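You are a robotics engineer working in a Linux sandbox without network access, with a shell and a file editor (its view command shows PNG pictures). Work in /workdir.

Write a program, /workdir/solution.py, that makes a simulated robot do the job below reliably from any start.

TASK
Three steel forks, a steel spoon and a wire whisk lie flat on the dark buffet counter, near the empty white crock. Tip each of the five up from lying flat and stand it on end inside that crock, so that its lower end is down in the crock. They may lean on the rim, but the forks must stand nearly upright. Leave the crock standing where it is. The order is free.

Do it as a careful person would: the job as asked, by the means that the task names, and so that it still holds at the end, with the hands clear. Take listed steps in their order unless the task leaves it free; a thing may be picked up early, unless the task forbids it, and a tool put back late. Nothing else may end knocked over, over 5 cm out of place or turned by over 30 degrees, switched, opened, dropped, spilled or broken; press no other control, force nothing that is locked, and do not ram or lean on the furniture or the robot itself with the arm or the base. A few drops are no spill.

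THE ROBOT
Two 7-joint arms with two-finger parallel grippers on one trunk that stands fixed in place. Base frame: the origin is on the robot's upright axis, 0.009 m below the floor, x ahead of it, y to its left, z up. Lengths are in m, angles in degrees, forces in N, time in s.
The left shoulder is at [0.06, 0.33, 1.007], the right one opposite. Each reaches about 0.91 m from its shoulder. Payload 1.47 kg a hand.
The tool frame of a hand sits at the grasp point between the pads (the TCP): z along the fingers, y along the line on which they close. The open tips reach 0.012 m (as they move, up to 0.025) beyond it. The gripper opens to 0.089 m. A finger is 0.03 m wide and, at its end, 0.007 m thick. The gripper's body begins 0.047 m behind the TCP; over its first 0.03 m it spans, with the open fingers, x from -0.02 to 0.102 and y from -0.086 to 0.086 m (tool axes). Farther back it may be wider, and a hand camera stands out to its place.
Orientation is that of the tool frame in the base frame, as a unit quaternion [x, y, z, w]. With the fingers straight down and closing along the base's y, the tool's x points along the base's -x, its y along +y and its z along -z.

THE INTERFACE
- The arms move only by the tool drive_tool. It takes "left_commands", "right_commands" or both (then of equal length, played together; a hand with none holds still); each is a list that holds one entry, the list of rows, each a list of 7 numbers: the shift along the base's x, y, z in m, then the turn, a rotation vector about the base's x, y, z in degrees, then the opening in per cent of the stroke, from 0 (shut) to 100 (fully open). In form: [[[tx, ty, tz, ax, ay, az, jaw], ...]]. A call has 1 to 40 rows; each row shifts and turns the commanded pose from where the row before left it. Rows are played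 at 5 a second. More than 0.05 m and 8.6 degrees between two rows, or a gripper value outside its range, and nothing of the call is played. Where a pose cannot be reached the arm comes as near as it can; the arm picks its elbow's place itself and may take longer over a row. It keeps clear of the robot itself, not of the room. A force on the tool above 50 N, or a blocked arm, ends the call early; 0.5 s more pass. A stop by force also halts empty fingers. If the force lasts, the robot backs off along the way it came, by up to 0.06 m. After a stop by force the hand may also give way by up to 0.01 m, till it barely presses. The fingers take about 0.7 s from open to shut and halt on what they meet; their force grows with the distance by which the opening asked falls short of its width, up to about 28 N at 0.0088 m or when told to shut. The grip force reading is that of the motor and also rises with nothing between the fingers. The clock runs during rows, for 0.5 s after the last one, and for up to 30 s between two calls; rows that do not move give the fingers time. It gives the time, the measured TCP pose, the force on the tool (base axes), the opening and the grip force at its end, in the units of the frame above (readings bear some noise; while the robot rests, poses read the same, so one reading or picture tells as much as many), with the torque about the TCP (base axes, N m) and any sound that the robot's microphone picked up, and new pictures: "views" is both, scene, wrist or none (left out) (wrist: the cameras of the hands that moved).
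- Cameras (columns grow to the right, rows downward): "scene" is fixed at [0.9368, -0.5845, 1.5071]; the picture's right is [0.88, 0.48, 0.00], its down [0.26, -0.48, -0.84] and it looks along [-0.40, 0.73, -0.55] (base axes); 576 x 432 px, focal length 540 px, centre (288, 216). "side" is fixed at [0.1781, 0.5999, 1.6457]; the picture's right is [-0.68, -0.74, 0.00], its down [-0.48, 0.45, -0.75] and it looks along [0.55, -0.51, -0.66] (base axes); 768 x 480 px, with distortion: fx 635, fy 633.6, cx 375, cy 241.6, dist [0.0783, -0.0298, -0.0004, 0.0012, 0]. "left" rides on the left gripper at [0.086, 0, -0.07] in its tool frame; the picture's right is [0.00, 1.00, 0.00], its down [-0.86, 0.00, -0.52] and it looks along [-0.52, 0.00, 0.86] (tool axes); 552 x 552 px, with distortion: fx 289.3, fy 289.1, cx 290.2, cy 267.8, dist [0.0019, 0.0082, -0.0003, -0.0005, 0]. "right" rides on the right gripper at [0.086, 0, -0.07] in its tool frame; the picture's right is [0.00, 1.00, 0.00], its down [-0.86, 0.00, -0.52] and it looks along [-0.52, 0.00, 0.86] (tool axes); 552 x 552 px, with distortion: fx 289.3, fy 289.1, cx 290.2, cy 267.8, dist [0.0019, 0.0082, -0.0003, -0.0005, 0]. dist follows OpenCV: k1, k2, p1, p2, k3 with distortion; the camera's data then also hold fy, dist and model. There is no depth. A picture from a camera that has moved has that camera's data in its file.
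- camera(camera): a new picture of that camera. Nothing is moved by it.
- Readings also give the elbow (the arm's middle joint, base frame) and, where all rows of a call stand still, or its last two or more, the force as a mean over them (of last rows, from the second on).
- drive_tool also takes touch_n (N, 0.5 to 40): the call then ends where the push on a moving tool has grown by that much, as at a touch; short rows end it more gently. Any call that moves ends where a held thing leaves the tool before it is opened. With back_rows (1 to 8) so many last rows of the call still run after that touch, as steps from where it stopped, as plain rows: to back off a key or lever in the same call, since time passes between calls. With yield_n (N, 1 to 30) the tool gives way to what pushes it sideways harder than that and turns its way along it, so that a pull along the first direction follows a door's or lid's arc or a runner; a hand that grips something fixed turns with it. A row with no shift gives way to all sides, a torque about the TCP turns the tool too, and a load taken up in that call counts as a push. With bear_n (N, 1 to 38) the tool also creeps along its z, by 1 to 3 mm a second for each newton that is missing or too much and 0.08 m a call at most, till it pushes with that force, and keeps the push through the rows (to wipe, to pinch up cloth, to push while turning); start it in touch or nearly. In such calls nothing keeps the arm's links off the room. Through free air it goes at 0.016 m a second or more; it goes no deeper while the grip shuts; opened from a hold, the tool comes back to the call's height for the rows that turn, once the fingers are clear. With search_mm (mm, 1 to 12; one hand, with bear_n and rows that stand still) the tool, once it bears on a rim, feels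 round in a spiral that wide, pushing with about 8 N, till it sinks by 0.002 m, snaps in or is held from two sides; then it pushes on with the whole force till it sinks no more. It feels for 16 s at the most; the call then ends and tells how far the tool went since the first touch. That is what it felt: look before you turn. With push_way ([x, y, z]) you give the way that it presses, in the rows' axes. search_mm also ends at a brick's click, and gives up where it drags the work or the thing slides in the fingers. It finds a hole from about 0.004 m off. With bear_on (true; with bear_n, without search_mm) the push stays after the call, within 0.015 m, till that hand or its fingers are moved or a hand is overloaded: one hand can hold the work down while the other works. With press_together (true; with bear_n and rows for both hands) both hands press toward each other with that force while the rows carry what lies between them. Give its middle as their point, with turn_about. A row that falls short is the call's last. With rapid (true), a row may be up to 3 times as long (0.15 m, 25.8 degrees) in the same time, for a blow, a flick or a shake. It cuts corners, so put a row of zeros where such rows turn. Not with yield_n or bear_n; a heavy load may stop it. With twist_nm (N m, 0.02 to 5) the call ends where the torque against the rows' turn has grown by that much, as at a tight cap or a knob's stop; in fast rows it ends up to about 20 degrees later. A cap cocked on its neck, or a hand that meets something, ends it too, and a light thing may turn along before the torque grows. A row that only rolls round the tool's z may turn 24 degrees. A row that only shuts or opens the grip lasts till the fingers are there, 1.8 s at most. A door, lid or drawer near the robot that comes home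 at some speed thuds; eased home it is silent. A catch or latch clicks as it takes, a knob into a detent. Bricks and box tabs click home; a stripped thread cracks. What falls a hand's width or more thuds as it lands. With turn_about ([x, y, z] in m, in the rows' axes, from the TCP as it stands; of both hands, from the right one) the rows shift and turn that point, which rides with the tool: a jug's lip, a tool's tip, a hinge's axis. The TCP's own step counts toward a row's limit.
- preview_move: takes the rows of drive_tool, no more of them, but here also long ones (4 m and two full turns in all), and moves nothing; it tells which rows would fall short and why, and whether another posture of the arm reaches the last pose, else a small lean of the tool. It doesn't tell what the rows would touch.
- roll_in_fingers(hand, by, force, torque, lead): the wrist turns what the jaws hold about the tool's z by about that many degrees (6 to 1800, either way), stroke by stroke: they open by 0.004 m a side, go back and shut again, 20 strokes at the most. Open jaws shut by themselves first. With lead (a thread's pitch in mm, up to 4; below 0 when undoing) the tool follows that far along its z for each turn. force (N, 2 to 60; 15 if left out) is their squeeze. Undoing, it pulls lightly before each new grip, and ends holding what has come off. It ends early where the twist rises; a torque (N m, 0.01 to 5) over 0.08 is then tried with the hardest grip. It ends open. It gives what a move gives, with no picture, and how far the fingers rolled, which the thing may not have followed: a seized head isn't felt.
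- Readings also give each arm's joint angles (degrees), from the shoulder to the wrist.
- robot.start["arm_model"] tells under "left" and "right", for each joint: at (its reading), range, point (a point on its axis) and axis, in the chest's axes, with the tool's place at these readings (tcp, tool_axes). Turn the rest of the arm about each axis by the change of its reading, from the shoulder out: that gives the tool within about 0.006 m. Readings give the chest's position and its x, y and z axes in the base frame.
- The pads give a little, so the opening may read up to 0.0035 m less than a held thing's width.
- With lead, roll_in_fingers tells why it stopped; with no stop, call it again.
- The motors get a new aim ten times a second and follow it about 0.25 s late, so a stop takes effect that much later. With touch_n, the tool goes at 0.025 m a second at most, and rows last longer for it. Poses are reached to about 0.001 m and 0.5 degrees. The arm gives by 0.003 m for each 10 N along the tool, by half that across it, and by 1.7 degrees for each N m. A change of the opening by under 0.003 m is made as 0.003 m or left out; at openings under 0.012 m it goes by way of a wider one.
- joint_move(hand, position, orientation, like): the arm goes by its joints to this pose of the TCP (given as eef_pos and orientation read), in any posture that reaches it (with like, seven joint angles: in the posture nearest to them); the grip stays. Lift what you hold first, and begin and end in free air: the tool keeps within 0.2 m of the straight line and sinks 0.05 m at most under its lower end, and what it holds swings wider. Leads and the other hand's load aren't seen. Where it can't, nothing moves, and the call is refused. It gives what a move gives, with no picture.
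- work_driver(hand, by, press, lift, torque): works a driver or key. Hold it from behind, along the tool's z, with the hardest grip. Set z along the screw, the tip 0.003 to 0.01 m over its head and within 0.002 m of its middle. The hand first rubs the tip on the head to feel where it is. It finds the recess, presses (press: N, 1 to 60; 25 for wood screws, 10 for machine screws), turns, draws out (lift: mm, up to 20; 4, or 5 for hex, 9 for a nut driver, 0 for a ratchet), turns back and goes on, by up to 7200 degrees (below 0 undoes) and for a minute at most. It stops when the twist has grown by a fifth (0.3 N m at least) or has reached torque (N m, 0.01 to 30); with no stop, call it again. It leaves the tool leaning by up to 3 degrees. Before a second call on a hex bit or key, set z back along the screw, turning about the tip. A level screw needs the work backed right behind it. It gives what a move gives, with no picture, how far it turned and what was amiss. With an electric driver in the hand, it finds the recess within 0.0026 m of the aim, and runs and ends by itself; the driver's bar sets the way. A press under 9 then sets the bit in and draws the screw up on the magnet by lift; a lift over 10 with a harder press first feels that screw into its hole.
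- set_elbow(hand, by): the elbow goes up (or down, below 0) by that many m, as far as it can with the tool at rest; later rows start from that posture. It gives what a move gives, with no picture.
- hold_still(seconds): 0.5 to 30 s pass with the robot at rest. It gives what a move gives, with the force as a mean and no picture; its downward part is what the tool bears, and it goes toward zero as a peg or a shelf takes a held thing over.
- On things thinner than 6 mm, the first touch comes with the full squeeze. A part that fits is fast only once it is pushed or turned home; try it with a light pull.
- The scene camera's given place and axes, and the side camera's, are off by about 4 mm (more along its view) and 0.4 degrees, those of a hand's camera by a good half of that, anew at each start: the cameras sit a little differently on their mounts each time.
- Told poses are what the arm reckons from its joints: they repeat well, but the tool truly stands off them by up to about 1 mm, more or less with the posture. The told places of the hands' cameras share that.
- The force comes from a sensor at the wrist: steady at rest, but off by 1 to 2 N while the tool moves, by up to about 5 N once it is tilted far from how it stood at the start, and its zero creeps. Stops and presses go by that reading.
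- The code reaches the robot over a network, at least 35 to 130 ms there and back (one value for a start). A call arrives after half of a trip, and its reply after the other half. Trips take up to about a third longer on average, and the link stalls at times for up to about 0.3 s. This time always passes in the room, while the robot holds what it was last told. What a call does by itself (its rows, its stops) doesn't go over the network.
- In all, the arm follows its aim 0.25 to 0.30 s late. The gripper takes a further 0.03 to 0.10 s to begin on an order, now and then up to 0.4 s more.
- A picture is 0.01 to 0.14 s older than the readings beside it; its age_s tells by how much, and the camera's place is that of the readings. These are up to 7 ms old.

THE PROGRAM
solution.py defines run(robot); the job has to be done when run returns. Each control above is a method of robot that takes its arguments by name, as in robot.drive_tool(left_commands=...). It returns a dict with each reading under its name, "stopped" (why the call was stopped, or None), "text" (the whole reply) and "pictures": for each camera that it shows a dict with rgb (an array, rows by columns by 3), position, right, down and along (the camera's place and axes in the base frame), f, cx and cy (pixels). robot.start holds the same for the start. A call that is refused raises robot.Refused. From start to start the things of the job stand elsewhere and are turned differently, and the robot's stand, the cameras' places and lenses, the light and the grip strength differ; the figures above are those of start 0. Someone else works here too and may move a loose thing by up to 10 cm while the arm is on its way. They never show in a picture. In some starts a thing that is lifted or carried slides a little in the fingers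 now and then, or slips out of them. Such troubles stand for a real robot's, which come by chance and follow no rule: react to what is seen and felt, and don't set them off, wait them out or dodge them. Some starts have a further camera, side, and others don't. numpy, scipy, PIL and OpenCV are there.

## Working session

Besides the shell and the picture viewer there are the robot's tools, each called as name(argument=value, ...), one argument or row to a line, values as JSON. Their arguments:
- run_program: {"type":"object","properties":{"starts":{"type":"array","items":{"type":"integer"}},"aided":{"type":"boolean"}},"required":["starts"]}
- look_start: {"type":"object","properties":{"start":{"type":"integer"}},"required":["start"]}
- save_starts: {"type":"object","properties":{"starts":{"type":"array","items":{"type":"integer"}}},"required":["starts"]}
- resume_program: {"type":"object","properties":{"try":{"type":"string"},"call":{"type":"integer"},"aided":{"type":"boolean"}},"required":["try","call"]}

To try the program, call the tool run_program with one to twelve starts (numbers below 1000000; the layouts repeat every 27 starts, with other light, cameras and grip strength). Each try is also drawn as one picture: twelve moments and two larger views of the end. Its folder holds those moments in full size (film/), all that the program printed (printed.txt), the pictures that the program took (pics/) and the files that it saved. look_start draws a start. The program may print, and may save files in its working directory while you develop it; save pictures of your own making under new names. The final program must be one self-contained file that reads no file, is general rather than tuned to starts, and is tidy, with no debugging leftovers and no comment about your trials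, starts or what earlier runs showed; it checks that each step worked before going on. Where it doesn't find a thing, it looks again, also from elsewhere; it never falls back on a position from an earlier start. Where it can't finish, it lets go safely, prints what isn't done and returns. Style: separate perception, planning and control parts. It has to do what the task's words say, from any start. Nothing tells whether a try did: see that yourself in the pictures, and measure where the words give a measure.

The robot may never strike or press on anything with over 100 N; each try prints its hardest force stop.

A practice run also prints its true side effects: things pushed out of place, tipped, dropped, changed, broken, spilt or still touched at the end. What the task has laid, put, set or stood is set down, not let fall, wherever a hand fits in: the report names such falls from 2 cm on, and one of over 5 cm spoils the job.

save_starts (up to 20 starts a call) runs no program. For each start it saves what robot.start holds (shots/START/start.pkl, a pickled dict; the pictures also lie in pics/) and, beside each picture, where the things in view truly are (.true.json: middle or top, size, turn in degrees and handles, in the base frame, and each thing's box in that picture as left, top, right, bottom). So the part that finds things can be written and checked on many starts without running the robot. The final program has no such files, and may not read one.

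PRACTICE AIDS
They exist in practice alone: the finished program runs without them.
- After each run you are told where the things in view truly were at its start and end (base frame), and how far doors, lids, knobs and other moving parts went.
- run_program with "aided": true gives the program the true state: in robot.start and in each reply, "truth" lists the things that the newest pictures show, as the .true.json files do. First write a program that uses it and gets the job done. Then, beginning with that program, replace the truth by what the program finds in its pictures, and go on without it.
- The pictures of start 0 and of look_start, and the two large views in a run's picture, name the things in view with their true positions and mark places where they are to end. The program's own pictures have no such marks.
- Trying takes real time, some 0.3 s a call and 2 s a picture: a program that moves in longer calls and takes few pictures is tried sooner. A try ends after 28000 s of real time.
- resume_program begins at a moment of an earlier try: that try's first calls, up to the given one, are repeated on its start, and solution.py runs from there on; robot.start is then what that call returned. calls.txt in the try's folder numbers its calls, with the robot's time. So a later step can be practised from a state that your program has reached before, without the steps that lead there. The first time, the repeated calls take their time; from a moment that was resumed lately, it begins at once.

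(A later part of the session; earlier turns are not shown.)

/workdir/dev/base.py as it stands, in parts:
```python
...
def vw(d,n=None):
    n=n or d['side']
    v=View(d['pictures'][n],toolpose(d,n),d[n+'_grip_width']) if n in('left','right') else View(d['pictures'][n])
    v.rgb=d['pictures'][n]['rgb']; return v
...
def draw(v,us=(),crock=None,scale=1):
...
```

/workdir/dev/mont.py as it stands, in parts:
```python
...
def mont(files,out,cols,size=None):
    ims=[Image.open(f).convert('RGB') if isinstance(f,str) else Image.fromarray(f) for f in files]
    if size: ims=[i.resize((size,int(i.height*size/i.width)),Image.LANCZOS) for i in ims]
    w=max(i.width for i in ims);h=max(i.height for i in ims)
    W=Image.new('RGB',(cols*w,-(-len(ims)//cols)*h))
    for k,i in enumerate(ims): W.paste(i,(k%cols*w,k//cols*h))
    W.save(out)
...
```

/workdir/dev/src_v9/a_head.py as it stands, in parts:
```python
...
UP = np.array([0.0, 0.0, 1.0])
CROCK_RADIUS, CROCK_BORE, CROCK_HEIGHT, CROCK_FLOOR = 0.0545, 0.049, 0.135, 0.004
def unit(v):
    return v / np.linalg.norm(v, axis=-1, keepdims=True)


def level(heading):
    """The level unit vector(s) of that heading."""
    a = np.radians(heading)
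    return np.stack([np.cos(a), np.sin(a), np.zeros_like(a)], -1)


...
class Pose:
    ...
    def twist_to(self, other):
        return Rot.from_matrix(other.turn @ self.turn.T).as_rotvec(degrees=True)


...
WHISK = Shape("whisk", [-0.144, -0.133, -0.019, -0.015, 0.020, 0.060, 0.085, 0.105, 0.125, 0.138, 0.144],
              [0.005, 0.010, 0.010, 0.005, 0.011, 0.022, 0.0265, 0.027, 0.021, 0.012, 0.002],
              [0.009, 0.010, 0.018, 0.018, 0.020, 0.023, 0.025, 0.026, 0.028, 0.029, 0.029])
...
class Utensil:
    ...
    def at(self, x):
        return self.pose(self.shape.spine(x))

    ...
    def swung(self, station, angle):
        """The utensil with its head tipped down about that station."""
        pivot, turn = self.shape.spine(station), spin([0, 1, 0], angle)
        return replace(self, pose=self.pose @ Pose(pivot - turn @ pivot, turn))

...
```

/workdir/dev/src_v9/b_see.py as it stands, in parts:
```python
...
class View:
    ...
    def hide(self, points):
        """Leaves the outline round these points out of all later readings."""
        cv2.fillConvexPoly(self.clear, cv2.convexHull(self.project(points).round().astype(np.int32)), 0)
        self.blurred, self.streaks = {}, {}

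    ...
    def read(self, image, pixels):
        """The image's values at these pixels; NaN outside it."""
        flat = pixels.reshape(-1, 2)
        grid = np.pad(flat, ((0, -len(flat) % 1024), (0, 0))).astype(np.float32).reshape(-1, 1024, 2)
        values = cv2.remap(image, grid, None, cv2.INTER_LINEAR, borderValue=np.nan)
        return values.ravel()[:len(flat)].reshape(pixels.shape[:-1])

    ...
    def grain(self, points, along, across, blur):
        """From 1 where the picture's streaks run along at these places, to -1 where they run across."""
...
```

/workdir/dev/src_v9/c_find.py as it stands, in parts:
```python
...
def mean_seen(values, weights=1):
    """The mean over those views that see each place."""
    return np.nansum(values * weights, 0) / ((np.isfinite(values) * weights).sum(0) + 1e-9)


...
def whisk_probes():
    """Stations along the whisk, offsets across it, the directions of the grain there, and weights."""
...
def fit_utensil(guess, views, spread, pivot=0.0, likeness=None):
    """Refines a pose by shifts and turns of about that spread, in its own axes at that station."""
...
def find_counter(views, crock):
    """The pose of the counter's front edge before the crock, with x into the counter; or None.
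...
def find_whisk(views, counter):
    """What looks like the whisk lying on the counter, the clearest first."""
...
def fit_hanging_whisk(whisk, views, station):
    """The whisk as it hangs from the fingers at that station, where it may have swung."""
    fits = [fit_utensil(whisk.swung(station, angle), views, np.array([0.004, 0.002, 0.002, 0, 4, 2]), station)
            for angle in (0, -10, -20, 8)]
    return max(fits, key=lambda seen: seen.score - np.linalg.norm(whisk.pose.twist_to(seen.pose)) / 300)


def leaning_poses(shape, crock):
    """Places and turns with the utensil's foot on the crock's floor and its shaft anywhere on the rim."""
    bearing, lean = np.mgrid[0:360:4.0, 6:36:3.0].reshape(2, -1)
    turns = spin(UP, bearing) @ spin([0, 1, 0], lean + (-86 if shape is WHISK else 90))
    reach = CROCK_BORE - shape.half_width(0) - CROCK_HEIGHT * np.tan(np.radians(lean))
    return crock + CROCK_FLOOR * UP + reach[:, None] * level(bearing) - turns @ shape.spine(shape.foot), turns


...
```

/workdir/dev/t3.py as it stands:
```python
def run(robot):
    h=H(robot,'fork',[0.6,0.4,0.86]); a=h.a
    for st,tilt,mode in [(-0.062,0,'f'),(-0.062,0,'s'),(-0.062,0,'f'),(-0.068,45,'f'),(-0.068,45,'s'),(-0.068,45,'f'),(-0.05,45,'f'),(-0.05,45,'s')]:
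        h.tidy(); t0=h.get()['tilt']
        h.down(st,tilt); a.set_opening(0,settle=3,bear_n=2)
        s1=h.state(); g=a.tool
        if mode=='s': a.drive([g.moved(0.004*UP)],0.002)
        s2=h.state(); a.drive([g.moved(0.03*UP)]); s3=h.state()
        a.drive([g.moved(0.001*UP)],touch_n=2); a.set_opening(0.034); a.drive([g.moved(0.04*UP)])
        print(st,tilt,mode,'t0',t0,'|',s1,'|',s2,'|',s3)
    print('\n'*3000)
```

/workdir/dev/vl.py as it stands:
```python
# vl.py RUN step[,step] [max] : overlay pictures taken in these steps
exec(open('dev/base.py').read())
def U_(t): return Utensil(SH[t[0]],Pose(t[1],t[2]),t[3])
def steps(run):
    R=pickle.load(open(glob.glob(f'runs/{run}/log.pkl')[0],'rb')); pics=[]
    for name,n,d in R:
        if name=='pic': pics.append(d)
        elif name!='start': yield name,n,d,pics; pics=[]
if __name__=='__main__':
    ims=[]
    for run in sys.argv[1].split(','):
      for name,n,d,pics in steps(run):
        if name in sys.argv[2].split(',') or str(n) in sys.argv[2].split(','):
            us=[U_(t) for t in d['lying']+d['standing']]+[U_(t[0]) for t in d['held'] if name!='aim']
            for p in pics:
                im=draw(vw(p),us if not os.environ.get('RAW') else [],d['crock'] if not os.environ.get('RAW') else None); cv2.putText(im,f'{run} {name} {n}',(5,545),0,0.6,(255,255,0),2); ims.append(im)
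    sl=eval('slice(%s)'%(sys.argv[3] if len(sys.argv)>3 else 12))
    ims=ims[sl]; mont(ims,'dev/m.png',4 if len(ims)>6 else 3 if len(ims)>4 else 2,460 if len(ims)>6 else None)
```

```bash
cd /workdir && grep '^#\|^Look\|^Not\|^All' runs/050_start1085/printed.txt | cut -c1-220
```

```text
# survey crock [0.779  0.0349 0.8523] edge 0.225 -6 w [0.727, 0.32, 0.852] 168 s0.65 | f [0.622, 0.028, 0.852] -6 s0.84 | f [0.726, 0.182, 0.852] 40 s0.83 | f [0.629, 0.098, 0.852] -6 s0.83 | s [0.609, -0.086, 0.852] -42
# pick s [0.607, -0.086, 0.856] -42 s0.74 aim - st -0.002 w 0.0115 [-2  1  1] t0
# pick s [0.59, -0.073, 0.856] -5 s1.00 aim - st -0.072 w 0.0166 [ 2 -1  2] t2
# inspect True crock [0. 0. 0] score 0.00 shift [ 0. -0. -0] turn [0. 0. 0] err [-1  4 -3] t97
# confirm [-45, -40, 12, 75, 0, 0] dz -2 0.91, [0 0 0] s[ 0  1 -1] t81
# pick w [0.729, 0.319, 0.856] 167 s0.65 aim - st -0.036 w 0.0198 [3 2 1] t1
# inspect True crock [0. 0. 0] score 0.00 shift [-0. -0.  0] turn [0. 0. 0] err [-1 -1 -2] t86
# confirm [44, 40, 10, 75, 0, 0] dz -1 0.59, [-3  3 -5] s[ 0  1 -1] t81 | w[-1 -4 -6] t75
# pick f [0.621, 0.028, 0.856] -6 s0.84 aim - st -0.002 w 0.0112 [1 1 2] t0
# pick f [0.6, 0.047, 0.856] -5 s1.00 aim - st -0.074 w 0.0166 [2 0 4] t2
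# DROP fork foot [11.  6.  3.] lean 50 toward -103 [([13, -7, 0], 174), ([7, 5, 1], 0), ([16, 15, 1], 0)]
Looking again: dropped for practice
# survey crock [0.779  0.0349 0.8557] edge 0.225 -6 f [0.678, -0.029, 0.856] 83 s0.83O | f [0.726, 0.182, 0.856] 40 s0.83 | f [0.629, 0.098, 0.856] -6 s0.83
Looking again: the fork is no longer where it was
# survey crock [0.779  0.0349 0.8557] edge 0.225 -6 f [0.678, -0.029, 0.856] 83 s0.88O | f [0.79, 0.173, 0.856] 50 s0.82 | f [0.629, 0.098, 0.856] -6 s0.78
# pick f [0.629, 0.097, 0.856] -6 s0.78 aim - st -0.002 w 0.0112 [2 1 1] t0
# pick f [0.605, 0.106, 0.856] -5 s1.00 aim - st -0.074 w 0.0166 [1 0 4] t2
# DROP fork foot [12.  4.  3.] lean 19 toward 45 [([13, -7, 0], 174), ([17, 14, 0], 174), ([22, 14, 1], 0)]
Looking again: dropped for practice
# survey crock [0.779  0.0349 0.8557] edge 0.225 -6 f [0.678, -0.029, 0.856] 83 s0.87O | f [0.79, 0.173, 0.856] 50 s0.82 | f [0.733, 0.173, 0.856] -129 s0.77O
# pick f [0.793, 0.171, 0.856] 51 s0.82 aim - st -0.002 w 0.0112 [-1 -1  1] t2
Looking again: the fork did not come up with the fingers
# survey crock [0.779  0.0349 0.8557] edge 0.225 -6 f [0.678, -0.029, 0.856] 83 s0.87O | f [0.614, 0.205, 0.856] -3 s0.85 | f [0.733, 0.173, 0.856] -129 s0.81O
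# pick f [0.616, 0.205, 0.856] -4 s0.85 aim - st -0.074 w 0.0166 [1 0 4] t2
# inspect True crock [0. 0. 0] score 0.00 shift [-0.  0. -0] turn [0. 0. 0] err [-1  4 -2] t93
# confirm [125, -50, 8, 75, 0, 0] dz -0 0.86, [0 0 0] s[ 0  1 -1] t81 | w[-1 -5 -6] t75 | f[-1  0 -1] t99
# pick f [0.735, 0.174, 0.856] -129 s0.81O aim - st 0.060 w 0.023 [3 2 3] t174
Looking again: the fork did not come up with the fingers
# survey crock [0.779  0.0349 0.8557] edge 0.225 -6 f [0.678, -0.029, 0.856] 83 s0.87O | f [0.571, 0.469, 0.856] 178 s0.56O
# slide fork st -0.05 by [-0.009  0.059  0.   ]
# survey crock [0.779  0.0349 0.8557] edge 0.225 -6 f [0.669, 0.028, 0.856] 83 s0.83O | f [0.549, 0.47, 0.856] 179 s0.66O
# pick f [0.668, 0.022, 0.856] 83 s0.83O aim - st 0.060 w 0.0227 [-2 -8  3] t174
Looking again: the fork did not come up with the fingers
# survey crock [0.779  0.0349 0.8557] edge 0.225 -6 f [0.664, 0.231, 0.856] 80 s0.82O | f [0.549, 0.47, 0.856] 178 s0.68O
# pick f [0.665, 0.234, 0.856] 80 s0.82O aim - st 0.060 w 0.0227 [0 2 3] t174
# pick f [0.618, 0.224, 0.856] -5 s1.00O aim - st -0.074 w 0.0163 [ 2  0 -2] t166
# inspect True crock [0. 0. 0] score 0.00 shift [ 0. -0.  0] turn [0. 0. 0] err [ 2 -1 -1] t95
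# confirm [-180, 0, 11, 75, 0, 0] dz -0 0.71, [0 0 0] s[ 0  2 -1] t81 | w[-1 -5 -6] t75 | f[-1  0 -1] t99 | f[-28 -26   0] t99
Looking again: nothing that is left can be taken
# survey crock [0.779  0.0349 0.8557] edge 0.225 -6 f [0.669, 0.276, 0.856] -128 s0.80O
# pick f [0.668, 0.277, 0.856] -128 s0.80O aim - st 0.060 w 0.0227 [0 1 3] t174
# pick f [0.621, 0.267, 0.856] -6 s1.00O aim - st -0.074 w 0.0166 [-1  0  3] t174
# DROP fork foot [16. 14.  3.] lean 40 toward 96 [([23, 0, 7], 125), ([14, 28, 1], 127), ([21, 5, 9], 99)]
Looking again: dropped for practice
# survey crock [0.779  0.0349 0.8557] edge 0.225 -6 f [0.722, 0.314, 0.856] -111 s0.69
Looking again: the fork is no longer where it was
# survey crock [0.779  0.0349 0.8557] edge 0.225 -6 f [0.722, 0.314, 0.856] -111 s0.69
Looking again: the fork is no longer where it was
# survey crock [0.779  0.0349 0.8557] edge 0.225 -6 f [0.723, 0.314, 0.856] -111 s0.70
Looking again: the fork is no longer where it was
# survey crock [0.779  0.0349 0.8557] edge 0.225 -6 f [0.723, 0.314, 0.856] -111 s0.69
Looking again: the fork is no longer where it was
# survey crock [0.779  0.0349 0.8557] edge 0.225 -6 f [0.722, 0.314, 0.856] -111 s0.69
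# slide fork st -0.05 by [-0.016 -0.058  0.   ]
# survey crock [0.779  0.0349 0.8557] edge 0.225 -6 f [0.715, 0.256, 0.856] -107 s0.81O
# pick f [0.716, 0.256, 0.856] -107 s0.81O aim - st 0.060 w 0.0227 [0 2 3] t174
# pick f [0.618, 0.227, 0.856] -5 s1.00O aim - st -0.074 w 0.0166 [-1  0  3] t174
# inspect True crock [0. 0. 0] score 0.00 shift [ 0. -0. -0] turn [0. 0. 0] err [-2  0  0] t84
# confirm [-126, 50, 11, 75, 0, 0] dz 1 0.92, [0 0 0] s[ 0  1 -1] t81 | w[-1 -5 -6] t75 | f[-1  0 -1] t99 | f[-5 37 -1] t78 | f[-1  0 -1] t78
All five stand in the crock
```

```bash
cd /workdir && grep -v '^\s*$' runs/050_start1085/printed.txt | awk '/^# pick f \[0.665, 0.234/{p=1} p{print; n++} n>62{exit}' | cut -c1-250
```

```text
# pick f [0.665, 0.234, 0.856] 80 s0.82O aim - st 0.060 w 0.0227 [0 2 3] t174
      344 drive l {} t 660.5 [0.6764, 0.2209, 0.9101] F [1.3, -1.4, -0.9] w 0.0227 q [-2, 35, 17, 80, -11, 67, -170]  
      0      > fo [0.616, 0.226, 0.89] y-6 t174
      345 drive l {'touch_n': 2.5} t 662.8 [0.678, 0.2207, 0.8865] F [1.0, -1.7, -0.5] w 0.0227 q [-2, 36, 17, 81, -11, 64, -169]  stopped in row 8 (left hand): the force on the tool changed by as much as was asked; the c
      0      > fo [0.668, 0.274, 0.864] y-129 t172; fo [0.617, 0.226, 0.867] y-6 t174
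      346 drive l {} t 664.3 [0.678, 0.2207, 0.8865] F [1.0, -1.7, -0.5] w 0.0435 q [-2, 36, 17, 81, -11, 64, -169]  
      0      > fo [0.669, 0.274, 0.864] y-129 t172; fo [0.616, 0.224, 0.865] y-5 t167
      347 drive l {} t 665.7 [0.6767, 0.2207, 0.9399] F [1.0, -1.5, -0.8] w 0.0435 q [-2, 34, 18, 76, -10, 72, -170]  
      348 drive l {} t 667.3 [0.6769, 0.2208, 0.94] F [1.0, -1.4, -0.5] w 0.0355 q [-2, 34, 18, 76, -10, 72, -170]  
      350 drive l {} t 673.3 [0.541, 0.2346, 0.9333] F [0.1, -1.4, -0.6] w 0.0355 q [-3, -9, 11, 150, -23, 1, 26]  
      351 drive l {'touch_n': 5} t 675.2 [0.5409, 0.2348, 0.9023] F [-0.1, -1.4, -0.5] w 0.0355 q [-29, -3, 32, 148, -53, -4, 51]  
      352 drive l {'views': 'wrist'} t 676.0 [0.541, 0.2348, 0.9027] F [0.3, -1.7, -0.4] w 0.0355 q [-29, -3, 32, 147, -53, -4, 51]  
      353 drive l {'touch_n': 3} t 677.9 [0.5429, 0.2295, 0.8733] F [0.5, -1.7, -0.3] w 0.0355 q [-33, 5, 36, 138, -99, 1, 96]  
      354 drive l {} t 679.3 [0.5427, 0.2296, 0.8731] F [0.3, -1.6, -0.5] w 0.0163 q [-33, 5, 36, 138, -99, 1, 96]  
      0      > fo [0.616, 0.223, 0.865] y-5 t166
      355 drive l {} t 680.5 [0.5426, 0.2295, 0.8764] F [0.2, -2.0, -0.7] w 0.0163 q [-33, 4, 36, 139, -96, 1, 93]  
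      0      > fo [0.616, 0.223, 0.868] y-5 t166; fo [0.669, 0.275, 0.863] y-129 t174
      356 drive l {} t 681.9 [0.5422, 0.229, 0.9036] F [0.3, -2.0, -0.7] w 0.0163 q [-30, -3, 34, 146, -58, -2, 58]  
      0      > fo [0.67, 0.276, 0.86] y-129 t174; fo [0.616, 0.223, 0.895] y-5 t166
# pick f [0.618, 0.224, 0.856] -5 s1.00O aim - st -0.074 w 0.0163 [ 2  0 -2] t166
      358 drive l {} t 688.2 [0.7453, 0.2265, 1.0389] F [0.7, -2.2, -2.2] w 0.0163 q [-40, 26, 53, 105, 26, 15, 146]  
      0      > fo [0.742, 0.202, 0.969] y-146 t99
      0      > fo [0.742, 0.202, 0.969] y-147 t99
      360 drive l {} t 691.7 [0.74, 0.051, 1.1642] F [0.5, -2.2, -1.8] w 0.0163 q [27, 17, -5, 92, 4, 12, 177]  
      0      > fo [0.755, 0.044, 1.092] y148 t95
      361 drive r {'views': 'wrist'} t 692.5 [0.4681, -0.3793, 1.2788] F [0.1, -0.9, -2.8] w 0.089 q [-28, -19, -10, 108, 62, 95, -91]  
      0      > fo [0.755, 0.045, 1.091] y149 t95
# inspect True crock [0. 0. 0] score 0.00 shift [ 0. -0.  0] turn [0. 0. 0] err [ 2 -1 -1] t95
      362 drive l {'touch_n': 2} t 698.5 [0.7341, 0.0538, 1.0302] F [0.9, -2.2, -2.0] w 0.0163 q [22, 25, 7, 105, 32, -12, 148]  
      0      > fo [0.752, 0.046, 0.959] y142 t92
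      363 drive l {'touch_n': 1.5} t 702.1 [0.7346, 0.0541, 1.0173] F [0.9, -2.3, -1.1] w 0.0163 q [19, 26, 10, 105, 32, -14, 148]  stopped in row 15 (left hand): the force on the tool changed by as much as was asked; the 
      0      > fo [0.752, 0.046, 0.946] y141 t92
      364 drive l {} t 703.0 [0.7346, 0.0554, 1.0191] F [0.6, -2.1, -2.0] w 0.0163 q [16, 26, 12, 106, 31, -14, 148]  
      0      > fo [0.752, 0.047, 0.948] y150 t92
      365 drive l {'touch_n': 1.2} t 705.2 [0.7189, 0.058, 1.0159] F [0.9, -2.3, -2.0] w 0.0163 q [7, 27, 24, 112, 24, -25, 152]  
      0      > fo [0.742, 0.047, 0.946] y-17 t87
      366 drive l {'touch_n': 1.0} t 706.3 [0.7191, 0.0578, 1.0159] F [1.0, -2.6, -1.5] w 0.0163 q [7, 27, 24, 112, 24, -25, 152]  stopped in row 3 (left hand): the force on the tool changed by as much as was asked; the c
      367 drive l {} t 707.9 [0.7191, 0.0578, 1.0159] F [1.0, -2.5, -1.8] w 0.0227 q [7, 27, 24, 112, 24, -25, 152]  
      0      > fo [0.786, 0.028, 0.928] y152 t125; sp [0.793, -0.002, 0.942] y114 t81
      368 drive l {} t 710.9 [0.6317, 0.0954, 1.0799] F [1.0, -2.5, -2.1] w 0.0227 q [-14, 3, 38, 132, 7, -21, 172]  
      369 joint l {} t 716.5 [0.676, 0.1531, 1.0755] F [0.9, -2.7, -2.4] w 0.0227 q [6, 5, 9, 114, 62, 18, -74] [4, 0, -4, 0, 1, 0, -1] 
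      370 drive l {} t 718.1 [0.676, 0.153, 1.0756] F [0.8, -2.8, -2.3] w 0.089 q [6, 5, 9, 114, 63, 19, -75]  
      371 drive l {'views': 'wrist'} t 718.9 [0.676, 0.153, 1.0756] F [0.9, -2.7, -2.3] w 0.089 q [6, 5, 9, 114, 63, 19, -75]  
      372 joint l {} t 722.6 [0.6227, 0.023, 1.0758] F [0.5, -2.0, -0.8] w 0.089 q [34, 5, -4, 114, -63, 19, 74]  
      373 drive l {'views': 'wrist'} t 723.4 [0.6227, 0.023, 1.0757] F [0.4, -2.0, -0.7] w 0.089 q [34, 5, -4, 114, -63, 19, 74]  
# confirm [-180, 0, 11, 75, 0, 0] dz -0 0.71, [0 0 0] s[ 0  2 -1] t81 | w[-1 -5 -6] t75 | f[-1  0 -1] t99 | f[-28 -26   0] t99
Looking again: nothing that is left can be taken
      374 joint l {} t 726.0 [0.5104, 0.3177, 1.0751] F [0.3, -1.9, -0.5] w 0.089 q [8, -34, -7, 151, 0, 17, -5]  
      375 drive l {'views': 'wrist'} t 726.7 [0.5105, 0.3178, 1.0756] F [0.2, -1.8, -0.6] w 0.089 q [8, -34, -7, 151, -1, 17, -5]  
      376 joint l {} t 728.2 [0.4966, 0.1782, 1.0758] F [0.4, -1.9, -0.4] w 0.089 q [7, -32, 13, 148, -14, 19, 27]  
      377 drive l {'views': 'wrist'} t 728.9 [0.4967, 0.1785, 1.0757] F [0.6, -1.8, -0.5] w 0.089 q [7, -31, 13, 148, -14, 19, 27]  
      378 joint l {} t 730.7 [0.483, 0.0391, 1.076] F [0.5, -1.9, -0.4] w 0.089 q [29, -17, 11, 132, -42, 32, 65]  
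      379 drive l {'views': 'wrist'} t 731.4 [0.483, 0.0395, 1.0759] F [0.3, -2.0, -0.4] w 0.089 q [28, -17, 11, 133, -42, 32, 64]  
      380 joint l {} t 733.6 [0.4695, -0.0985, 1.0757] F [0.5, -1.8, -0.8] w 0.089 q [49, 2, 7, 111, -50, 46, 79] [7, 0, -7, 0, 0, 0, 0] 
      381 drive l {'views': 'wrist'} t 735.1 [0.4693, -0.0999, 1.0756] F [0.4, -1.8, -0.6] w 0.089 q [49, 2, 7, 111, -50, 46, 79]  
      382 drive r {'views': 'wrist'} t 735.9 [0.4681, -0.3793, 1.2788] F [0.1, -0.9, -2.8] w 0.089 q [-28, -19, -10, 108, 62, 95, -91]  
# survey crock [0.779  0.0349 0.8557] edge 0.225 -6 f [0.669, 0.276, 0.856] -128 s0.80O
      383 drive l {} t 745.2 [0.4693, -0.0998, 1.0756] F [0.3, -1.8, -0.5] w 0.0442 q [49, 2, 7, 111, -50, 46, 79]  
      385 drive l {} t 750.7 [0.6318, 0.2288, 0.9395] F [0.7, -1.8, -0.7] w 0.0442 q [15, 23, -6, 92, 3, 66, -120]  
      386 drive l {'touch_n': 5} t 752.5 [0.6321, 0.2295, 0.9094] F [1.2, -1.6, -0.5] w 0.0442 q [15, 24, -6, 95, 3, 61, -120]  
      387 drive l {'views': 'wrist'} t 753.2 [0.6321, 0.2294, 0.9097] F [1.3, -1.7, -0.5] w 0.0442 q [15, 24, -6, 95, 3, 61, -120]  
      388 drive l {'touch_n': 3} t 755.5 [0.631, 0.2301, 0.8883] F [1.3, -1.6, -0.6] w 0.0442 q [15, 25, -6, 97, 2, 58, -120]  
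      389 drive l {'touch_n': 1.5} t 758.6 [0.6313, 0.2299, 0.8786] F [0.8, -1.6, 0.0] w 0.0442 q [15, 26, -6, 97, 3, 57, -120]  stopped in row 13 (left hand): the force on the tool changed by as much as was asked; the 
```

```bash
cd /workdir && grep -v '^\s*$' runs/050_start1085/printed.txt | grep -B9 -A1 'did not come up' | cut -c1-260; grep -c 'did not come up' runs/04[7-9]*/printed.txt runs/050*/printed.txt | grep -v ':0'; grep -h '^Look' runs/04[78]*/printed.txt | cut -c1-150 | sort | uniq -c
```

```text
      200 drive l {'touch_n': 5} t 375.2 [0.5358, 0.2153, 0.9033] F [0.1, -1.0, -0.2] w 0.0381 q [21, 1, 5, 152, 44, -21, -27]  
      201 drive l {'views': 'wrist'} t 375.9 [0.5358, 0.2155, 0.9034] F [0.2, -0.8, -0.4] w 0.0381 q [21, 1, 5, 152, 44, -21, -26]  
      202 drive l {'touch_n': 3} t 377.9 [0.5367, 0.212, 0.8724] F [-0.1, -0.7, -0.1] w 0.0381 q [19, 7, 7, 153, 35, -28, -17]  
      203 drive l {} t 379.4 [0.5367, 0.2119, 0.8723] F [-0.1, -0.6, -0.2] w 0.0166 q [19, 7, 7, 153, 35, -28, -17]  
      0      > fo [0.617, 0.205, 0.86] y-4 t2
      204 drive l {} t 380.6 [0.5377, 0.2123, 0.8768] F [0.0, -0.3, -0.5] w 0.0166 q [19, 6, 7, 153, 36, -27, -19]  
      0      > fo [0.618, 0.206, 0.864] y-4 t2
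      205 drive l {} t 381.9 [0.5363, 0.2118, 0.9031] F [-0.1, -0.3, -0.3] w 0.0 q [23, 2, 6, 151, 49, -22, -30]  stopped in row 4 (left hand): the held thing left the tool; the commanded pose is now the 
      0      > fo [0.614, 0.205, 0.86] y-4 t2
Looking again: the fork did not come up with the fingers
      206 joint l {} t 383.7 [0.5103, 0.3178, 1.0756] F [0.1, -0.6, -0.3] w 0.0 q [2, -34, -1, 151, 9, 18, -12]  
--
      264 drive l {'views': 'wrist'} t 497.1 [0.6302, 0.2353, 0.91] F [0.9, -0.8, -0.4] w 0.0442 q [-5, 24, 18, 96, -8, 61, -114]  
      265 drive l {'touch_n': 3} t 499.6 [0.6278, 0.2346, 0.8881] F [0.8, -0.9, -0.5] w 0.0442 q [-5, 26, 17, 97, -9, 59, -114]  
      266 drive l {'touch_n': 1.5} t 502.5 [0.628, 0.2346, 0.8787] F [0.7, -0.7, -0.2] w 0.0442 q [-5, 26, 17, 98, -9, 57, -113]  stopped in row 12 (left hand): the force on the tool changed by as much as was asked; the 
      267 drive l {'bear_n': 2} t 504.7 [0.6286, 0.2336, 0.8801] F [2.5, -1.5, 2.3] w 0.0227 q [-5, 26, 17, 98, -9, 57, -114]  
      0      > fo [0.666, 0.28, 0.86] y-129 t174
      268 drive l {} t 505.9 [0.6278, 0.2346, 0.8825] F [0.8, -0.8, -0.8] w 0.0227 q [-5, 26, 17, 98, -9, 58, -114]  
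      0      > fo [0.665, 0.28, 0.862] y-129 t174
      269 drive l {} t 507.4 [0.6281, 0.2337, 0.9104] F [0.9, -0.7, -0.6] w 0.0 q [-5, 24, 18, 96, -8, 62, -114]  stopped in row 4 (left hand): the held thing left the tool; the commanded pose is now the 
      0      > fo [0.655, 0.283, 0.861] y-128 t127
Looking again: the fork did not come up with the fingers
      270 joint l {} t 510.2 [0.5103, 0.318, 1.0759] F [0.1, -0.8, -0.3] w 0.0 q [1, -34, 0, 151, 10, 17, -13]  
--
      316 drive l {'views': 'wrist'} t 604.8 [0.6698, 0.2818, 0.9098] F [1.4, -1.4, -0.5] w 0.0442 q [1, 30, 4, 85, -3, 65, -91]  
      317 drive l {'touch_n': 3} t 607.4 [0.6689, 0.2906, 0.889] F [1.2, -1.0, -0.5] w 0.0442 q [0, 31, 4, 87, -3, 62, -92]  
      318 drive l {'touch_n': 1.5} t 610.5 [0.669, 0.291, 0.8786] F [1.3, -1.1, -0.2] w 0.0442 q [0, 32, 4, 88, -3, 60, -92]  stopped in row 13 (left hand): the force on the tool changed by as much as was asked; the 
      319 drive l {'bear_n': 2} t 612.5 [0.6694, 0.2911, 0.8802] F [0.9, -1.2, 2.1] w 0.0227 q [0, 32, 4, 88, -3, 60, -92]  
      0      > fo [0.66, 0.281, 0.861] y-126 t127
      320 drive l {} t 613.6 [0.6693, 0.29, 0.8832] F [1.0, -1.2, -1.0] w 0.0227 q [0, 32, 4, 88, -3, 61, -91]  
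      0      > fo [0.662, 0.229, 0.863] y83 t174
      321 drive l {} t 615.2 [0.6692, 0.2918, 0.9105] F [1.4, -1.2, -0.4] w 0.0 q [0, 30, 5, 85, -2, 65, -92]  stopped in row 4 (left hand): the held thing left the tool; the commanded pose is now the 
      0      > fo [0.666, 0.233, 0.86] y80 t173; fo [0.659, 0.281, 0.861] y-126 t127
Looking again: the fork did not come up with the fingers
      322 joint l {} t 617.3 [0.5371, 0.3131, 1.0496] F [0.6, -1.5, -0.2] w 0.0 q [2, -24, 0, 143, 8, 23, -26]  
runs/047_start1061/printed.txt:1
runs/047_start1064/printed.txt:1
runs/048_start1078/printed.txt:1
runs/049_start1086/printed.txt:1
runs/050_start1085/printed.txt:3
runs/050_start1115/printed.txt:1
runs/050_start1121/printed.txt:1
      2 Looking again: no free place was found in the crock
      1 Looking again: stopped in row 1 (left hand): the held thing left the tool; the commanded pose is now the measured one
      1 Looking again: stopped in row 11 (right hand): the held thing left the tool; the commanded pose is now the measured one
      1 Looking again: stopped in row 14 (left hand): the held thing left the tool; the commanded pose is now the measured one
      1 Looking again: stopped in row 16 (left hand): the held thing left the tool; the commanded pose is now the measured one
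      1 Looking again: stopped in row 18 (left hand): the held thing left the tool; the commanded pose is now the measured one
      1 Looking again: stopped in row 27 (right hand): the held thing left the tool; the commanded pose is now the measured one
      1 Looking again: the fork did not come up with the fingers
      1 Looking again: the fork is no longer where it was
      2 Looking again: the spoon did not come up with the fingers
      3 Looking again: the spoon is no longer where it was
      2 Looking again: the whisk is no longer where it was
```

```bash
cd /workdir && export OMP_NUM_THREADS=1 OPENBLAS_NUM_THREADS=1 && cat > /tmp/t.py <<'E'
src=open('dev/vl.py').read().split("if __name__")[0]
exec(src)
for name,n,d,pics in steps('050_start1094'):
    if name=='survey' and 100<n<170:
        print(name,n,len(pics),[(t[0],np.round(t[1],3),round(t[3],2)) for t in d['standing']])
E
python3 /tmp/t.py; python3 dev/vl.py 050_start1094 126 '-2,None'
```

```text
survey 126 12 [('spoon', array([ 0.719, -0.511,  0.934]), np.float64(0.89))]
survey 158 12 [('spoon', array([ 0.716, -0.508,  0.934]), np.float64(0.89))]
```

```bash
cd /workdir && export OMP_NUM_THREADS=1 OPENBLAS_NUM_THREADS=1 && cat > /tmp/t.py <<'E'
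src=open('dev/vl.py').read().split("if __name__")[0]
exec(src)
ims=[]
for name,n,d,pics in steps('050_start1094'):
    if name=='survey' and 100<n<240:
        print(name,n,len(pics),[(t[0],np.round(t[1],3),round(t[3],2)) for t in d['standing']])
        for p in pics[-3:]:
            ims.append(draw(vw(p),[],None))
mont(ims,'dev/m.png',3,460)
E
python3 /tmp/t.py
```

```text
survey 126 12 [('spoon', array([ 0.719, -0.511,  0.934]), np.float64(0.89))]
survey 158 12 [('spoon', array([ 0.716, -0.508,  0.934]), np.float64(0.89))]
survey 223 12 [('spoon', array([ 0.716, -0.508,  0.934]), np.float64(0.89)), ('whisk', array([ 0.697, -0.426,  0.968]), np.float64(0.58))]
```

View /workdir/dev/m.png

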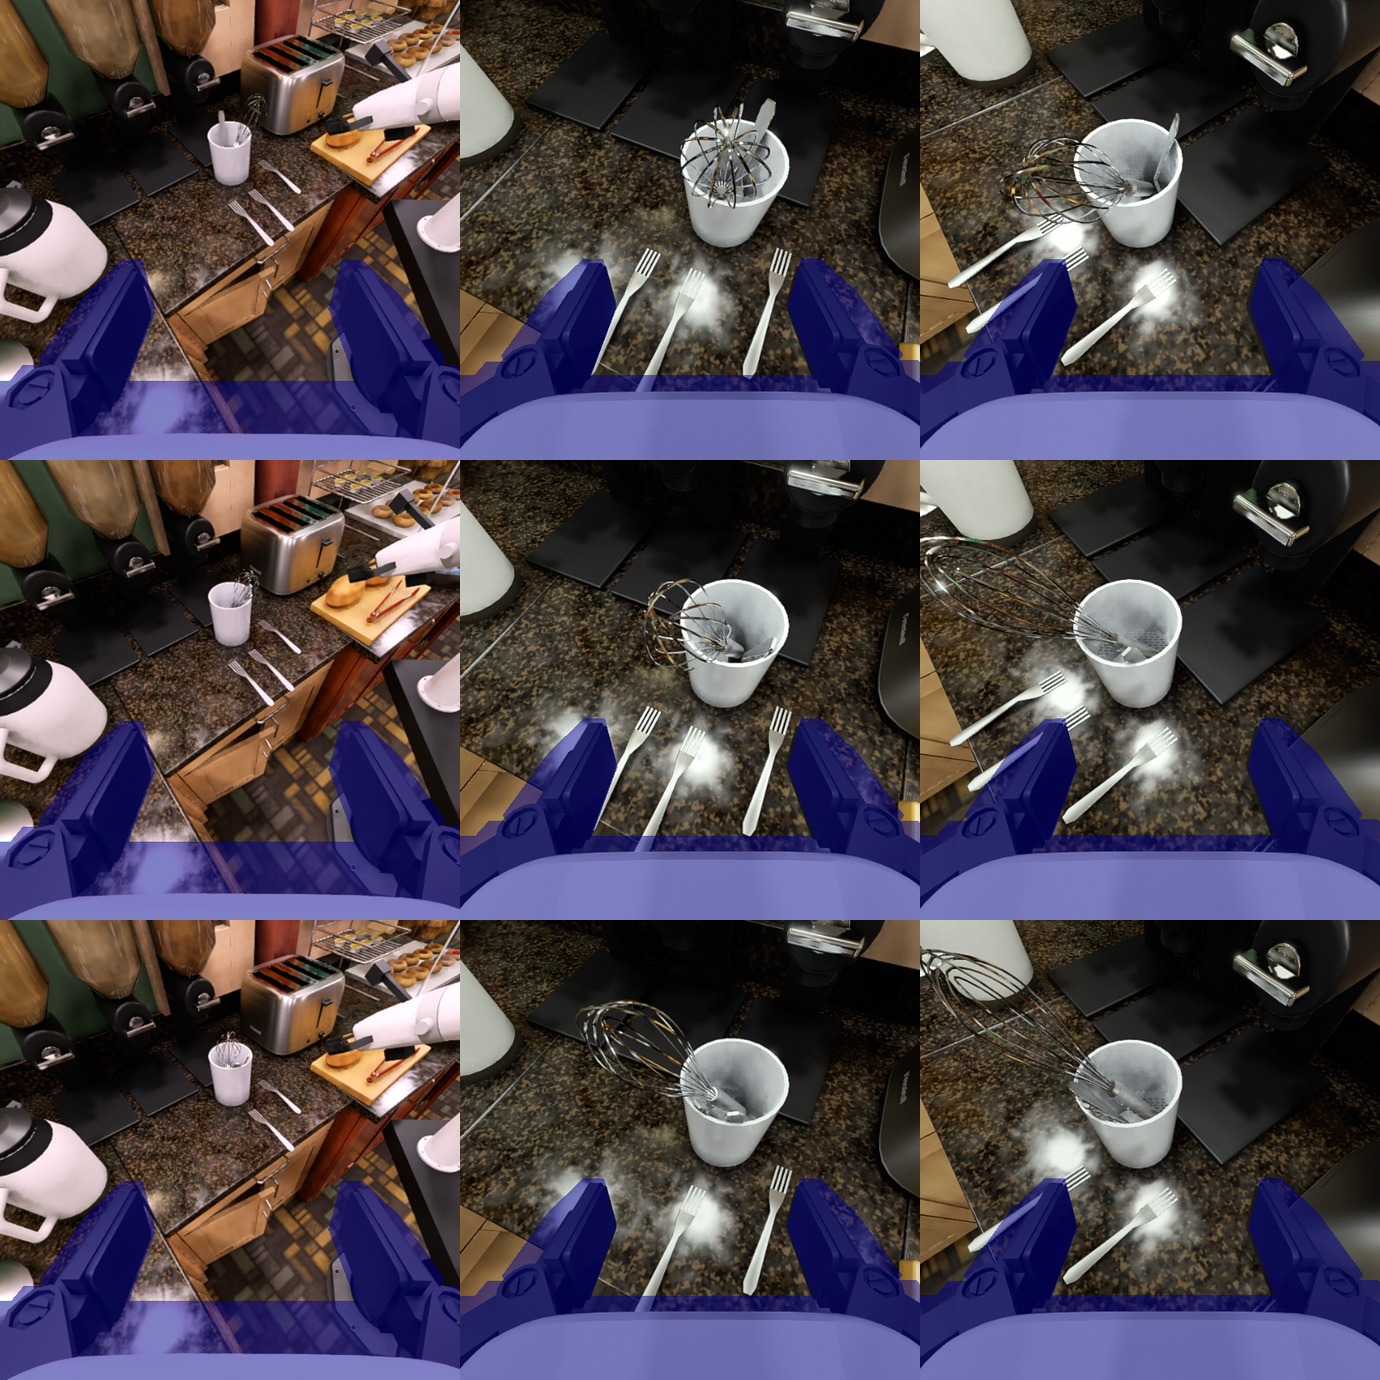

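```bash
cd /workdir && export OMP_NUM_THREADS=1 OPENBLAS_NUM_THREADS=1 && cat > /tmp/t.py <<'E'
src=open('dev/vl.py').read().split("if __name__")[0]
exec(src)
old=whisk_likeness
def mk(power):
  def wl(shape, views, places, turns, coarse):
    x, offset, angle, weight = whisk_probes()
    cos, sin, _ = level(angle).T[..., None]
    spine, axis = places[:, None] + shape.spine(x) @ turns.transpose(0, 2, 1), turns[:, None, :, 0]
    grains, fac = [], []
    for view in views:
        c=np.cross(axis, unit(places[:, None] - view.origin))
        sideways = unit(c)
        fac.append((c**2).sum(2)**power)
        grains.append(view.grain(spine + offset[:, None] * sideways, cos * axis + sin * sideways,
                                 cos * sideways - sin * axis, 3.0 if coarse else 1.5))
    return mean_seen(np.array(grains),np.array(fac)) @ weight
  return wl
def fsw(views,crock):
    places, turns = leaning_poses(WHISK, crock)
    fits = [fit_utensil(Utensil(WHISK, Pose(places[i], turns[i])), views, np.array([0.002, 0.006, 0.006, 0, 4, 4]))
            for i in np.argsort(-whisk_likeness(WHISK, views, places, turns, True))[:3]]
    return max(fits, key=lambda whisk: whisk.score)
def show(vs,crock):
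    global whisk_likeness
    out=[]
    for f in (old,mk(1)):
        whisk_likeness=f
        u=fsw(vs,crock); out.append('%.2f %s'%(u.score,np.round(u.at(0.1)-crock,3)))
    return ' | '.join(out)
for name,n,d,pics in steps('050_start1094'):
    if name=='survey' and 100<n<240:
        print(n,'two',show([vw(p) for p in pics[-2:]],d['crock']))
        print(n,'three',show([vw(p) for p in pics[-3:]],d['crock']))
        print(n,'all',show([vw(p) for p in pics[-7:]],d['crock']))
for run in sorted(glob.glob('runs/048_*')):
    o=[]
    for name,n,d,pics in steps(run[5:]):
        if name=='confirm':
            has=any(t[0]=='whisk' for t in d['standing'])
            s=show([vw(p) for p in pics[-2:]],d['crock']).split(' | ')
            o.append(('W' if has else '-')+s[0][:4]+'/'+s[1][:4])
    print(run,' '.join(o))
E
python3 /tmp/t.py
```

```text
126 two 0.25 [-0.006 -0.067  0.237] | 0.17 [-0.001 -0.067  0.241]
126 three 0.17 [ 0.097 -0.028  0.2  ] | 0.19 [-0.068  0.043  0.23 ]
126 all 0.21 [-0.06   0.05   0.219] | 0.28 [-0.044 -0.06   0.242]
158 two 0.36 [-0.043  0.072  0.21 ] | 0.47 [-0.043  0.073  0.21 ]
158 three 0.27 [-0.043  0.072  0.21 ] | 0.39 [-0.042  0.073  0.209]
158 all 0.26 [-0.041  0.072  0.209] | 0.40 [-0.042  0.072  0.209]
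223 two 0.57 [-0.001  0.085  0.209] | 0.61 [-0.     0.085  0.208]
223 three 0.39 [-0.001  0.085  0.209] | 0.58 [-0.     0.085  0.208]
223 all 0.34 [-0.002  0.085  0.209] | 0.56 [-0.001  0.085  0.209]
runs/048_start1069 -0.26/0.28 W0.57/0.56 W0.56/0.57 W0.55/0.56 W0.54/0.55
runs/048_start1070 -0.22/0.22 W0.68/0.68 W0.66/0.67 W0.64/0.65 W0.60/0.60
runs/048_start1071 -0.22/0.22 W0.58/0.59 W0.60/0.61 W0.60/0.60 W0.54/0.55
runs/048_start1072 -0.28/0.28 W0.61/0.61 W0.61/0.62 W0.58/0.59 W0.61/0.62
runs/048_start1073 -0.25/0.25 W0.66/0.66 W0.66/0.67 W0.64/0.65 W0.62/0.62
runs/048_start1074 -0.27/0.28 W0.61/0.61 W0.61/0.62 W0.58/0.59 W0.58/0.59
runs/048_start1075 -0.27/0.28 W0.61/0.62 W0.61/0.62 W0.59/0.59 W0.58/0.59
runs/048_start1076 -0.28/0.28 W0.59/0.60 W0.61/0.62 W0.62/0.63 W0.58/0.58
runs/048_start1077 -0.24/0.24 W0.60/0.60 W0.63/0.64 W0.59/0.59 W0.58/0.59
runs/048_start1078 -0.30/0.31 W0.56/0.56 W0.59/0.59 W0.55/0.56 W0.55/0.56
runs/048_start1079 -0.26/0.29 W0.61/0.62 W0.57/0.58 W0.58/0.58 W0.58/0.58
runs/048_start1084 -0.23/0.24 W0.62/0.62 W0.60/0.61 W0.60/0.61 W0.54/0.54
```

```bash
cd /workdir && export OMP_NUM_THREADS=1 OPENBLAS_NUM_THREADS=1 && python3 - <<'E'
s=open('/tmp/t.py').read().split("def fsw")[0]
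s+='''
runs=sorted(glob.glob('runs/%s_*'%sys.argv[1]))
for run in runs:
    for name,n,d,pics in steps(run[5:]):
        if name in('survey','map_scene') and len(pics)>=5:
            keep=pics
        if name=='survey':
            w=[U_(t) for t in d['lying'] if t[0]=='whisk']
            vs=[vw(p) for p in keep]
            vs=vs[-7:-3]
            counter=find_counter(vs,d['crock'])
            ring=d['crock'] + CROCK_RADIUS * level(np.arange(0, 360, 15))
            for v in vs: v.hide(np.vstack([ring + 0.03 * UP, ring + CROCK_HEIGHT * UP]))
            o=[]
            for f in (old,mk(1)):
                whisk_likeness=f
                us=find_whisk(vs,counter)
                o.append('%s d%s a%.1f'%(np.round([u.score for u in us[:2]],2),np.round(1000*(us[0].pose.place-w[0].pose.place)[:2]),us[0].pose.twist_to(w[0].pose)[2]))
            print(run[5:],' | '.join(o)); break
'''
open('/tmp/t2.py','w').write(s)
E
python3 /tmp/t2.py 047 > /tmp/a.txt 2>&1 & python3 /tmp/t2.py 048 > /tmp/b.txt 2>&1; wait; cat /tmp/a.txt /tmp/b.txt
```

```text
047_start1061 [0.67 0.42] d[0. 0.] a0.0 | [0.66 0.42] d[ 1. -1.] a-0.4
047_start1062 [0.83 0.43] d[0. 0.] a0.0 | [0.83 0.42] d[-0. -0.] a0.1
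047_start1063 [0.67 0.4 ] d[0. 0.] a0.0 | [0.67 0.4 ] d[0. 0.] a-0.0
047_start1064 [0.75 0.41] d[0. 0.] a0.0 | [0.74 0.42] d[ 0. -0.] a0.0
047_start1065 [0.73 0.43] d[0. 0.] a0.0 | [0.74 0.43] d[0. 0.] a0.3
047_start1066 [0.83 0.44] d[0. 0.] a0.0 | [0.82 0.43] d[ 0. -0.] a-0.1
047_start1067 [0.79 0.44] d[0. 0.] a0.0 | [0.78 0.45] d[ 0. -0.] a0.1
047_start1068 [0.67 0.39] d[0. 0.] a0.0 | [0.68 0.4 ] d[-0. -0.] a-0.0
047_start1080 [0.75 0.46] d[0. 0.] a0.0 | [0.75 0.46] d[0. 0.] a-0.2
047_start1107 [0.73 0.38] d[0. 0.] a0.0 | [0.74 0.37] d[-0.  0.] a-0.1
048_start1069 [0.7  0.41] d[0. 0.] a0.0 | [0.7  0.41] d[0. 0.] a0.0
048_start1070 [0.75 0.45] d[0. 0.] a0.0 | [0.75 0.42] d[-0. -0.] a0.0
048_start1071 [0.74 0.5 ] d[0. 0.] a0.0 | [0.74 0.49] d[0. 0.] a-0.0
048_start1072 [0.8  0.46] d[0. 0.] a0.0 | [0.8  0.46] d[-0. -0.] a0.0
048_start1073 [0.74 0.45] d[0. 0.] a0.0 | [0.74 0.45] d[-0.  0.] a-0.1
048_start1074 [0.74 0.44] d[0. 0.] a0.0 | [0.73 0.44] d[-0.  0.] a-0.0
048_start1075 [0.82 0.44] d[0. 0.] a0.0 | [0.81 0.45] d[-0.  0.] a-0.1
048_start1076 [0.79 0.43] d[0. 0.] a0.0 | [0.78 0.43] d[-0.  0.] a0.1
048_start1077 [0.7  0.48] d[0. 0.] a0.0 | [0.7  0.48] d[-0. -0.] a0.1
048_start1078 [0.66 0.45] d[0. 0.] a0.0 | [0.66 0.45] d[-0.  0.] a0.1
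048_start1079 [0.71 0.4 ] d[0. 0.] a0.0 | [0.72 0.41] d[-0. -0.] a-0.1
048_start1084 [0.75 0.47] d[0. 0.] a0.0 | [0.74 0.47] d[-1.  1.] a-0.4
```

```bash
cd /workdir && grep -n "held" dev/z_log.py | cut -c1-260; export OMP_NUM_THREADS=1 OPENBLAS_NUM_THREADS=1 && python3 - <<'E'
s=open('/tmp/t.py').read().split("def fsw")[0]
s+='''
runs=sorted(glob.glob('runs/04[78]_*'))
for run in runs:
    for name,n,d,pics in steps(run[5:]):
        if name=='inspect' and len(pics)==2:
            h=d['held'][0]; u=U_(h[0]); st=0.04
            vs=[vw(p) for p in pics][::-1]
            o=[]
            for f in (old,mk(1)):
                whisk_likeness=f
                r=fit_hanging_whisk(u.swung(st,5),vs,st)
                o.append('%.2f %s'%(r.score,np.round(1000*(r.at(-0.144)-u.at(-0.144)))))
            print(run[5:],n,' | '.join(o))
'''
open('/tmp/t3.py','w').write(s)
E
python3 /tmp/t3.py
```

```text
38:    return dict(crock=s.crock.copy(),counter=(s.counter.place.copy(),s.counter.turn),lying=[_u(u) for u in s.lying],standing=[_u(u) for u in s.standing],held=[(_u(Utensil(x.held.shape,j.arm.tool@x.held.pose,x.held.score)),x.station) for x in g],truth=_T.get
45:_wrap(Job,'slide',lambda j,r,g,l:f'{g.held.shape.name} st {g.station} by {np.round(l.tool.place-g.tool.place,3)}'); _wrap(Job,'aim'); _wrap(Job,'advance')
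46:def _pk(j,r,u,g): _T['held']=g.held.pose; return f"{_d(u)} aim - st {g.station:.3f} w {j.arm.width} {_err(Utensil(u.shape,j.arm.tool@g.held.pose))}"
49:    d=_T['held'].inverse()@g.held.pose; c=g.held.shape.spine(g.station)
50:    return f"{r} crock {_T['cs']} score {g.held.score:.2f} shift {np.round((d(c)-c)*1000)} turn {np.round(Rot.from_matrix(d.turn).as_rotvec(degrees=True))} err {_err(Utensil(g.held.shape,j.arm.tool@g.held.pose))}"
047_start1061 116 0.55 [ 0. -3. -0.] | 0.54 [ 0. -4. -0.]
047_start1061 148 0.56 [-0. -1. -0.] | 0.54 [-3.  3.  0.]
047_start1061 183 0.71 [0. 1. 0.] | 0.65 [0. 1. 0.]
047_start1061 187 0.61 [ 2.  0. -1.] | 0.56 [-0.  3.  1.]
047_start1062 79 0.71 [ 5.  4. -2.] | 0.67 [ 2.  2. -2.]
047_start1064 97 0.63 [ 0. -2. -5.] | 0.59 [-2.  0. -3.]
047_start1064 101 0.59 [-0. -1. -7.] | 0.54 [ 0. -1. -7.]
047_start1065 93 0.82 [-5. -3.  3.] | 0.82 [-5. -4.  3.]
047_start1065 97 0.91 [-1. -2. -0.] | 0.90 [-0. -1. -0.]
047_start1065 101 0.87 [-4. -5. -2.] | 0.86 [-4. -5. -2.]
047_start1066 76 0.68 [-1. -4.  1.] | 0.64 [-0. -1.  1.]
047_start1066 80 0.72 [-2. -7.  2.] | 0.67 [ 2. -1.  2.]
047_start1067 78 0.64 [-4. 11.  6.] | 0.62 [-3. 10.  6.]
047_start1068 92 0.67 [-1. -0. -3.] | 0.60 [-3. -5. -3.]
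047_start1068 96 0.70 [-2. -1. -2.] | 0.66 [-0. -1. -2.]
047_start1080 77 0.49 [-15.  -0.  -7.] | 0.43 [-14.  -0.  -6.]
047_start1080 81 0.47 [ 3. -4.  1.] | 0.46 [ 1. -5.  1.]
047_start1107 77 0.47 [-0. -0.  1.] | 0.45 [ 0. -0.  1.]
047_start1107 81 0.53 [ 5. -5.  3.] | 0.54 [ 5. -4.  3.]
048_start1069 100 0.66 [ -2. -10.  -4.] | 0.62 [ -1. -10.  -4.]
048_start1071 133 0.72 [ 4. -1. -2.] | 0.66 [ 4. -1. -2.]
048_start1072 79 0.58 [ 1.  0. -1.] | 0.53 [ 1.  2. -0.]
048_start1072 83 0.65 [ 7. -0. -4.] | 0.59 [ 6.  1. -4.]
048_start1075 77 0.69 [-0. -0. -0.] | 0.65 [-1. -2. -1.]
048_start1075 81 0.70 [ 4.  4. -1.] | 0.64 [ 3.  3. -1.]
048_start1076 115 0.67 [-1. -0. -1.] | 0.59 [-1. -0. -1.]
048_start1076 119 0.65 [-6. -3.  2.] | 0.59 [-6. -4.  2.]
048_start1077 77 0.71 [ 1.  5. -6.] | 0.64 [-0.  2. -6.]
048_start1077 81 0.74 [ 4.  7. -7.] | 0.69 [ 6.  7. -7.]
048_start1079 78 0.69 [-2.  0.  2.] | 0.66 [-1.  0.  2.]
048_start1079 82 0.70 [-0. -1.  2.] | 0.67 [-1. -1.  2.]
048_start1084 107 0.75 [-0.  0. -3.] | 0.75 [-14.  30.   9.]
```

```bash
cd /workdir && export OMP_NUM_THREADS=1 OPENBLAS_NUM_THREADS=1 && diff -rq src dev/src_v9; sed -e 's/for f in (old,mk(1)):/for f in (mk(2),mk(3)):/' -e "/'three'/d" -e "/'all'/d" /tmp/t.py > /tmp/t4.py && python3 /tmp/t4.py
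```

```text
126 two 0.25 [-0.005 -0.067  0.236] | 0.25 [-0.006 -0.067  0.237]
158 two 0.51 [-0.042  0.073  0.209] | 0.51 [-0.044  0.072  0.212]
223 two 0.64 [-0.     0.085  0.208] | 0.66 [-0.     0.085  0.208]
runs/048_start1069 -0.29/0.30 W0.57/0.57 W0.58/0.59 W0.56/0.57 W0.56/0.56
runs/048_start1070 -0.22/0.22 W0.69/0.70 W0.67/0.68 W0.66/0.66 W0.61/0.61
runs/048_start1071 -0.23/0.22 W0.59/0.60 W0.62/0.63 W0.61/0.61 W0.57/0.57
runs/048_start1072 -0.28/0.29 W0.62/0.62 W0.62/0.63 W0.60/0.61 W0.63/0.64
runs/048_start1073 -0.26/0.26 W0.66/0.67 W0.68/0.68 W0.65/0.66 W0.63/0.64
runs/048_start1074 -0.28/0.29 W0.62/0.63 W0.63/0.64 W0.60/0.60 W0.60/0.60
runs/048_start1075 -0.29/0.30 W0.62/0.63 W0.63/0.64 W0.60/0.61 W0.60/0.61
runs/048_start1076 -0.29/0.30 W0.61/0.61 W0.61/0.62 W0.64/0.65 W0.59/0.59
runs/048_start1077 -0.24/0.25 W0.61/0.61 W0.65/0.66 W0.59/0.60 W0.59/0.60
runs/048_start1078 -0.34/0.34 W0.57/0.57 W0.60/0.58 W0.57/0.58 W0.56/0.57
runs/048_start1079 -0.30/0.26 W0.62/0.63 W0.59/0.60 W0.59/0.59 W0.58/0.59
runs/048_start1084 -0.25/0.27 W0.63/0.63 W0.61/0.62 W0.62/0.63 W0.53/0.53
```

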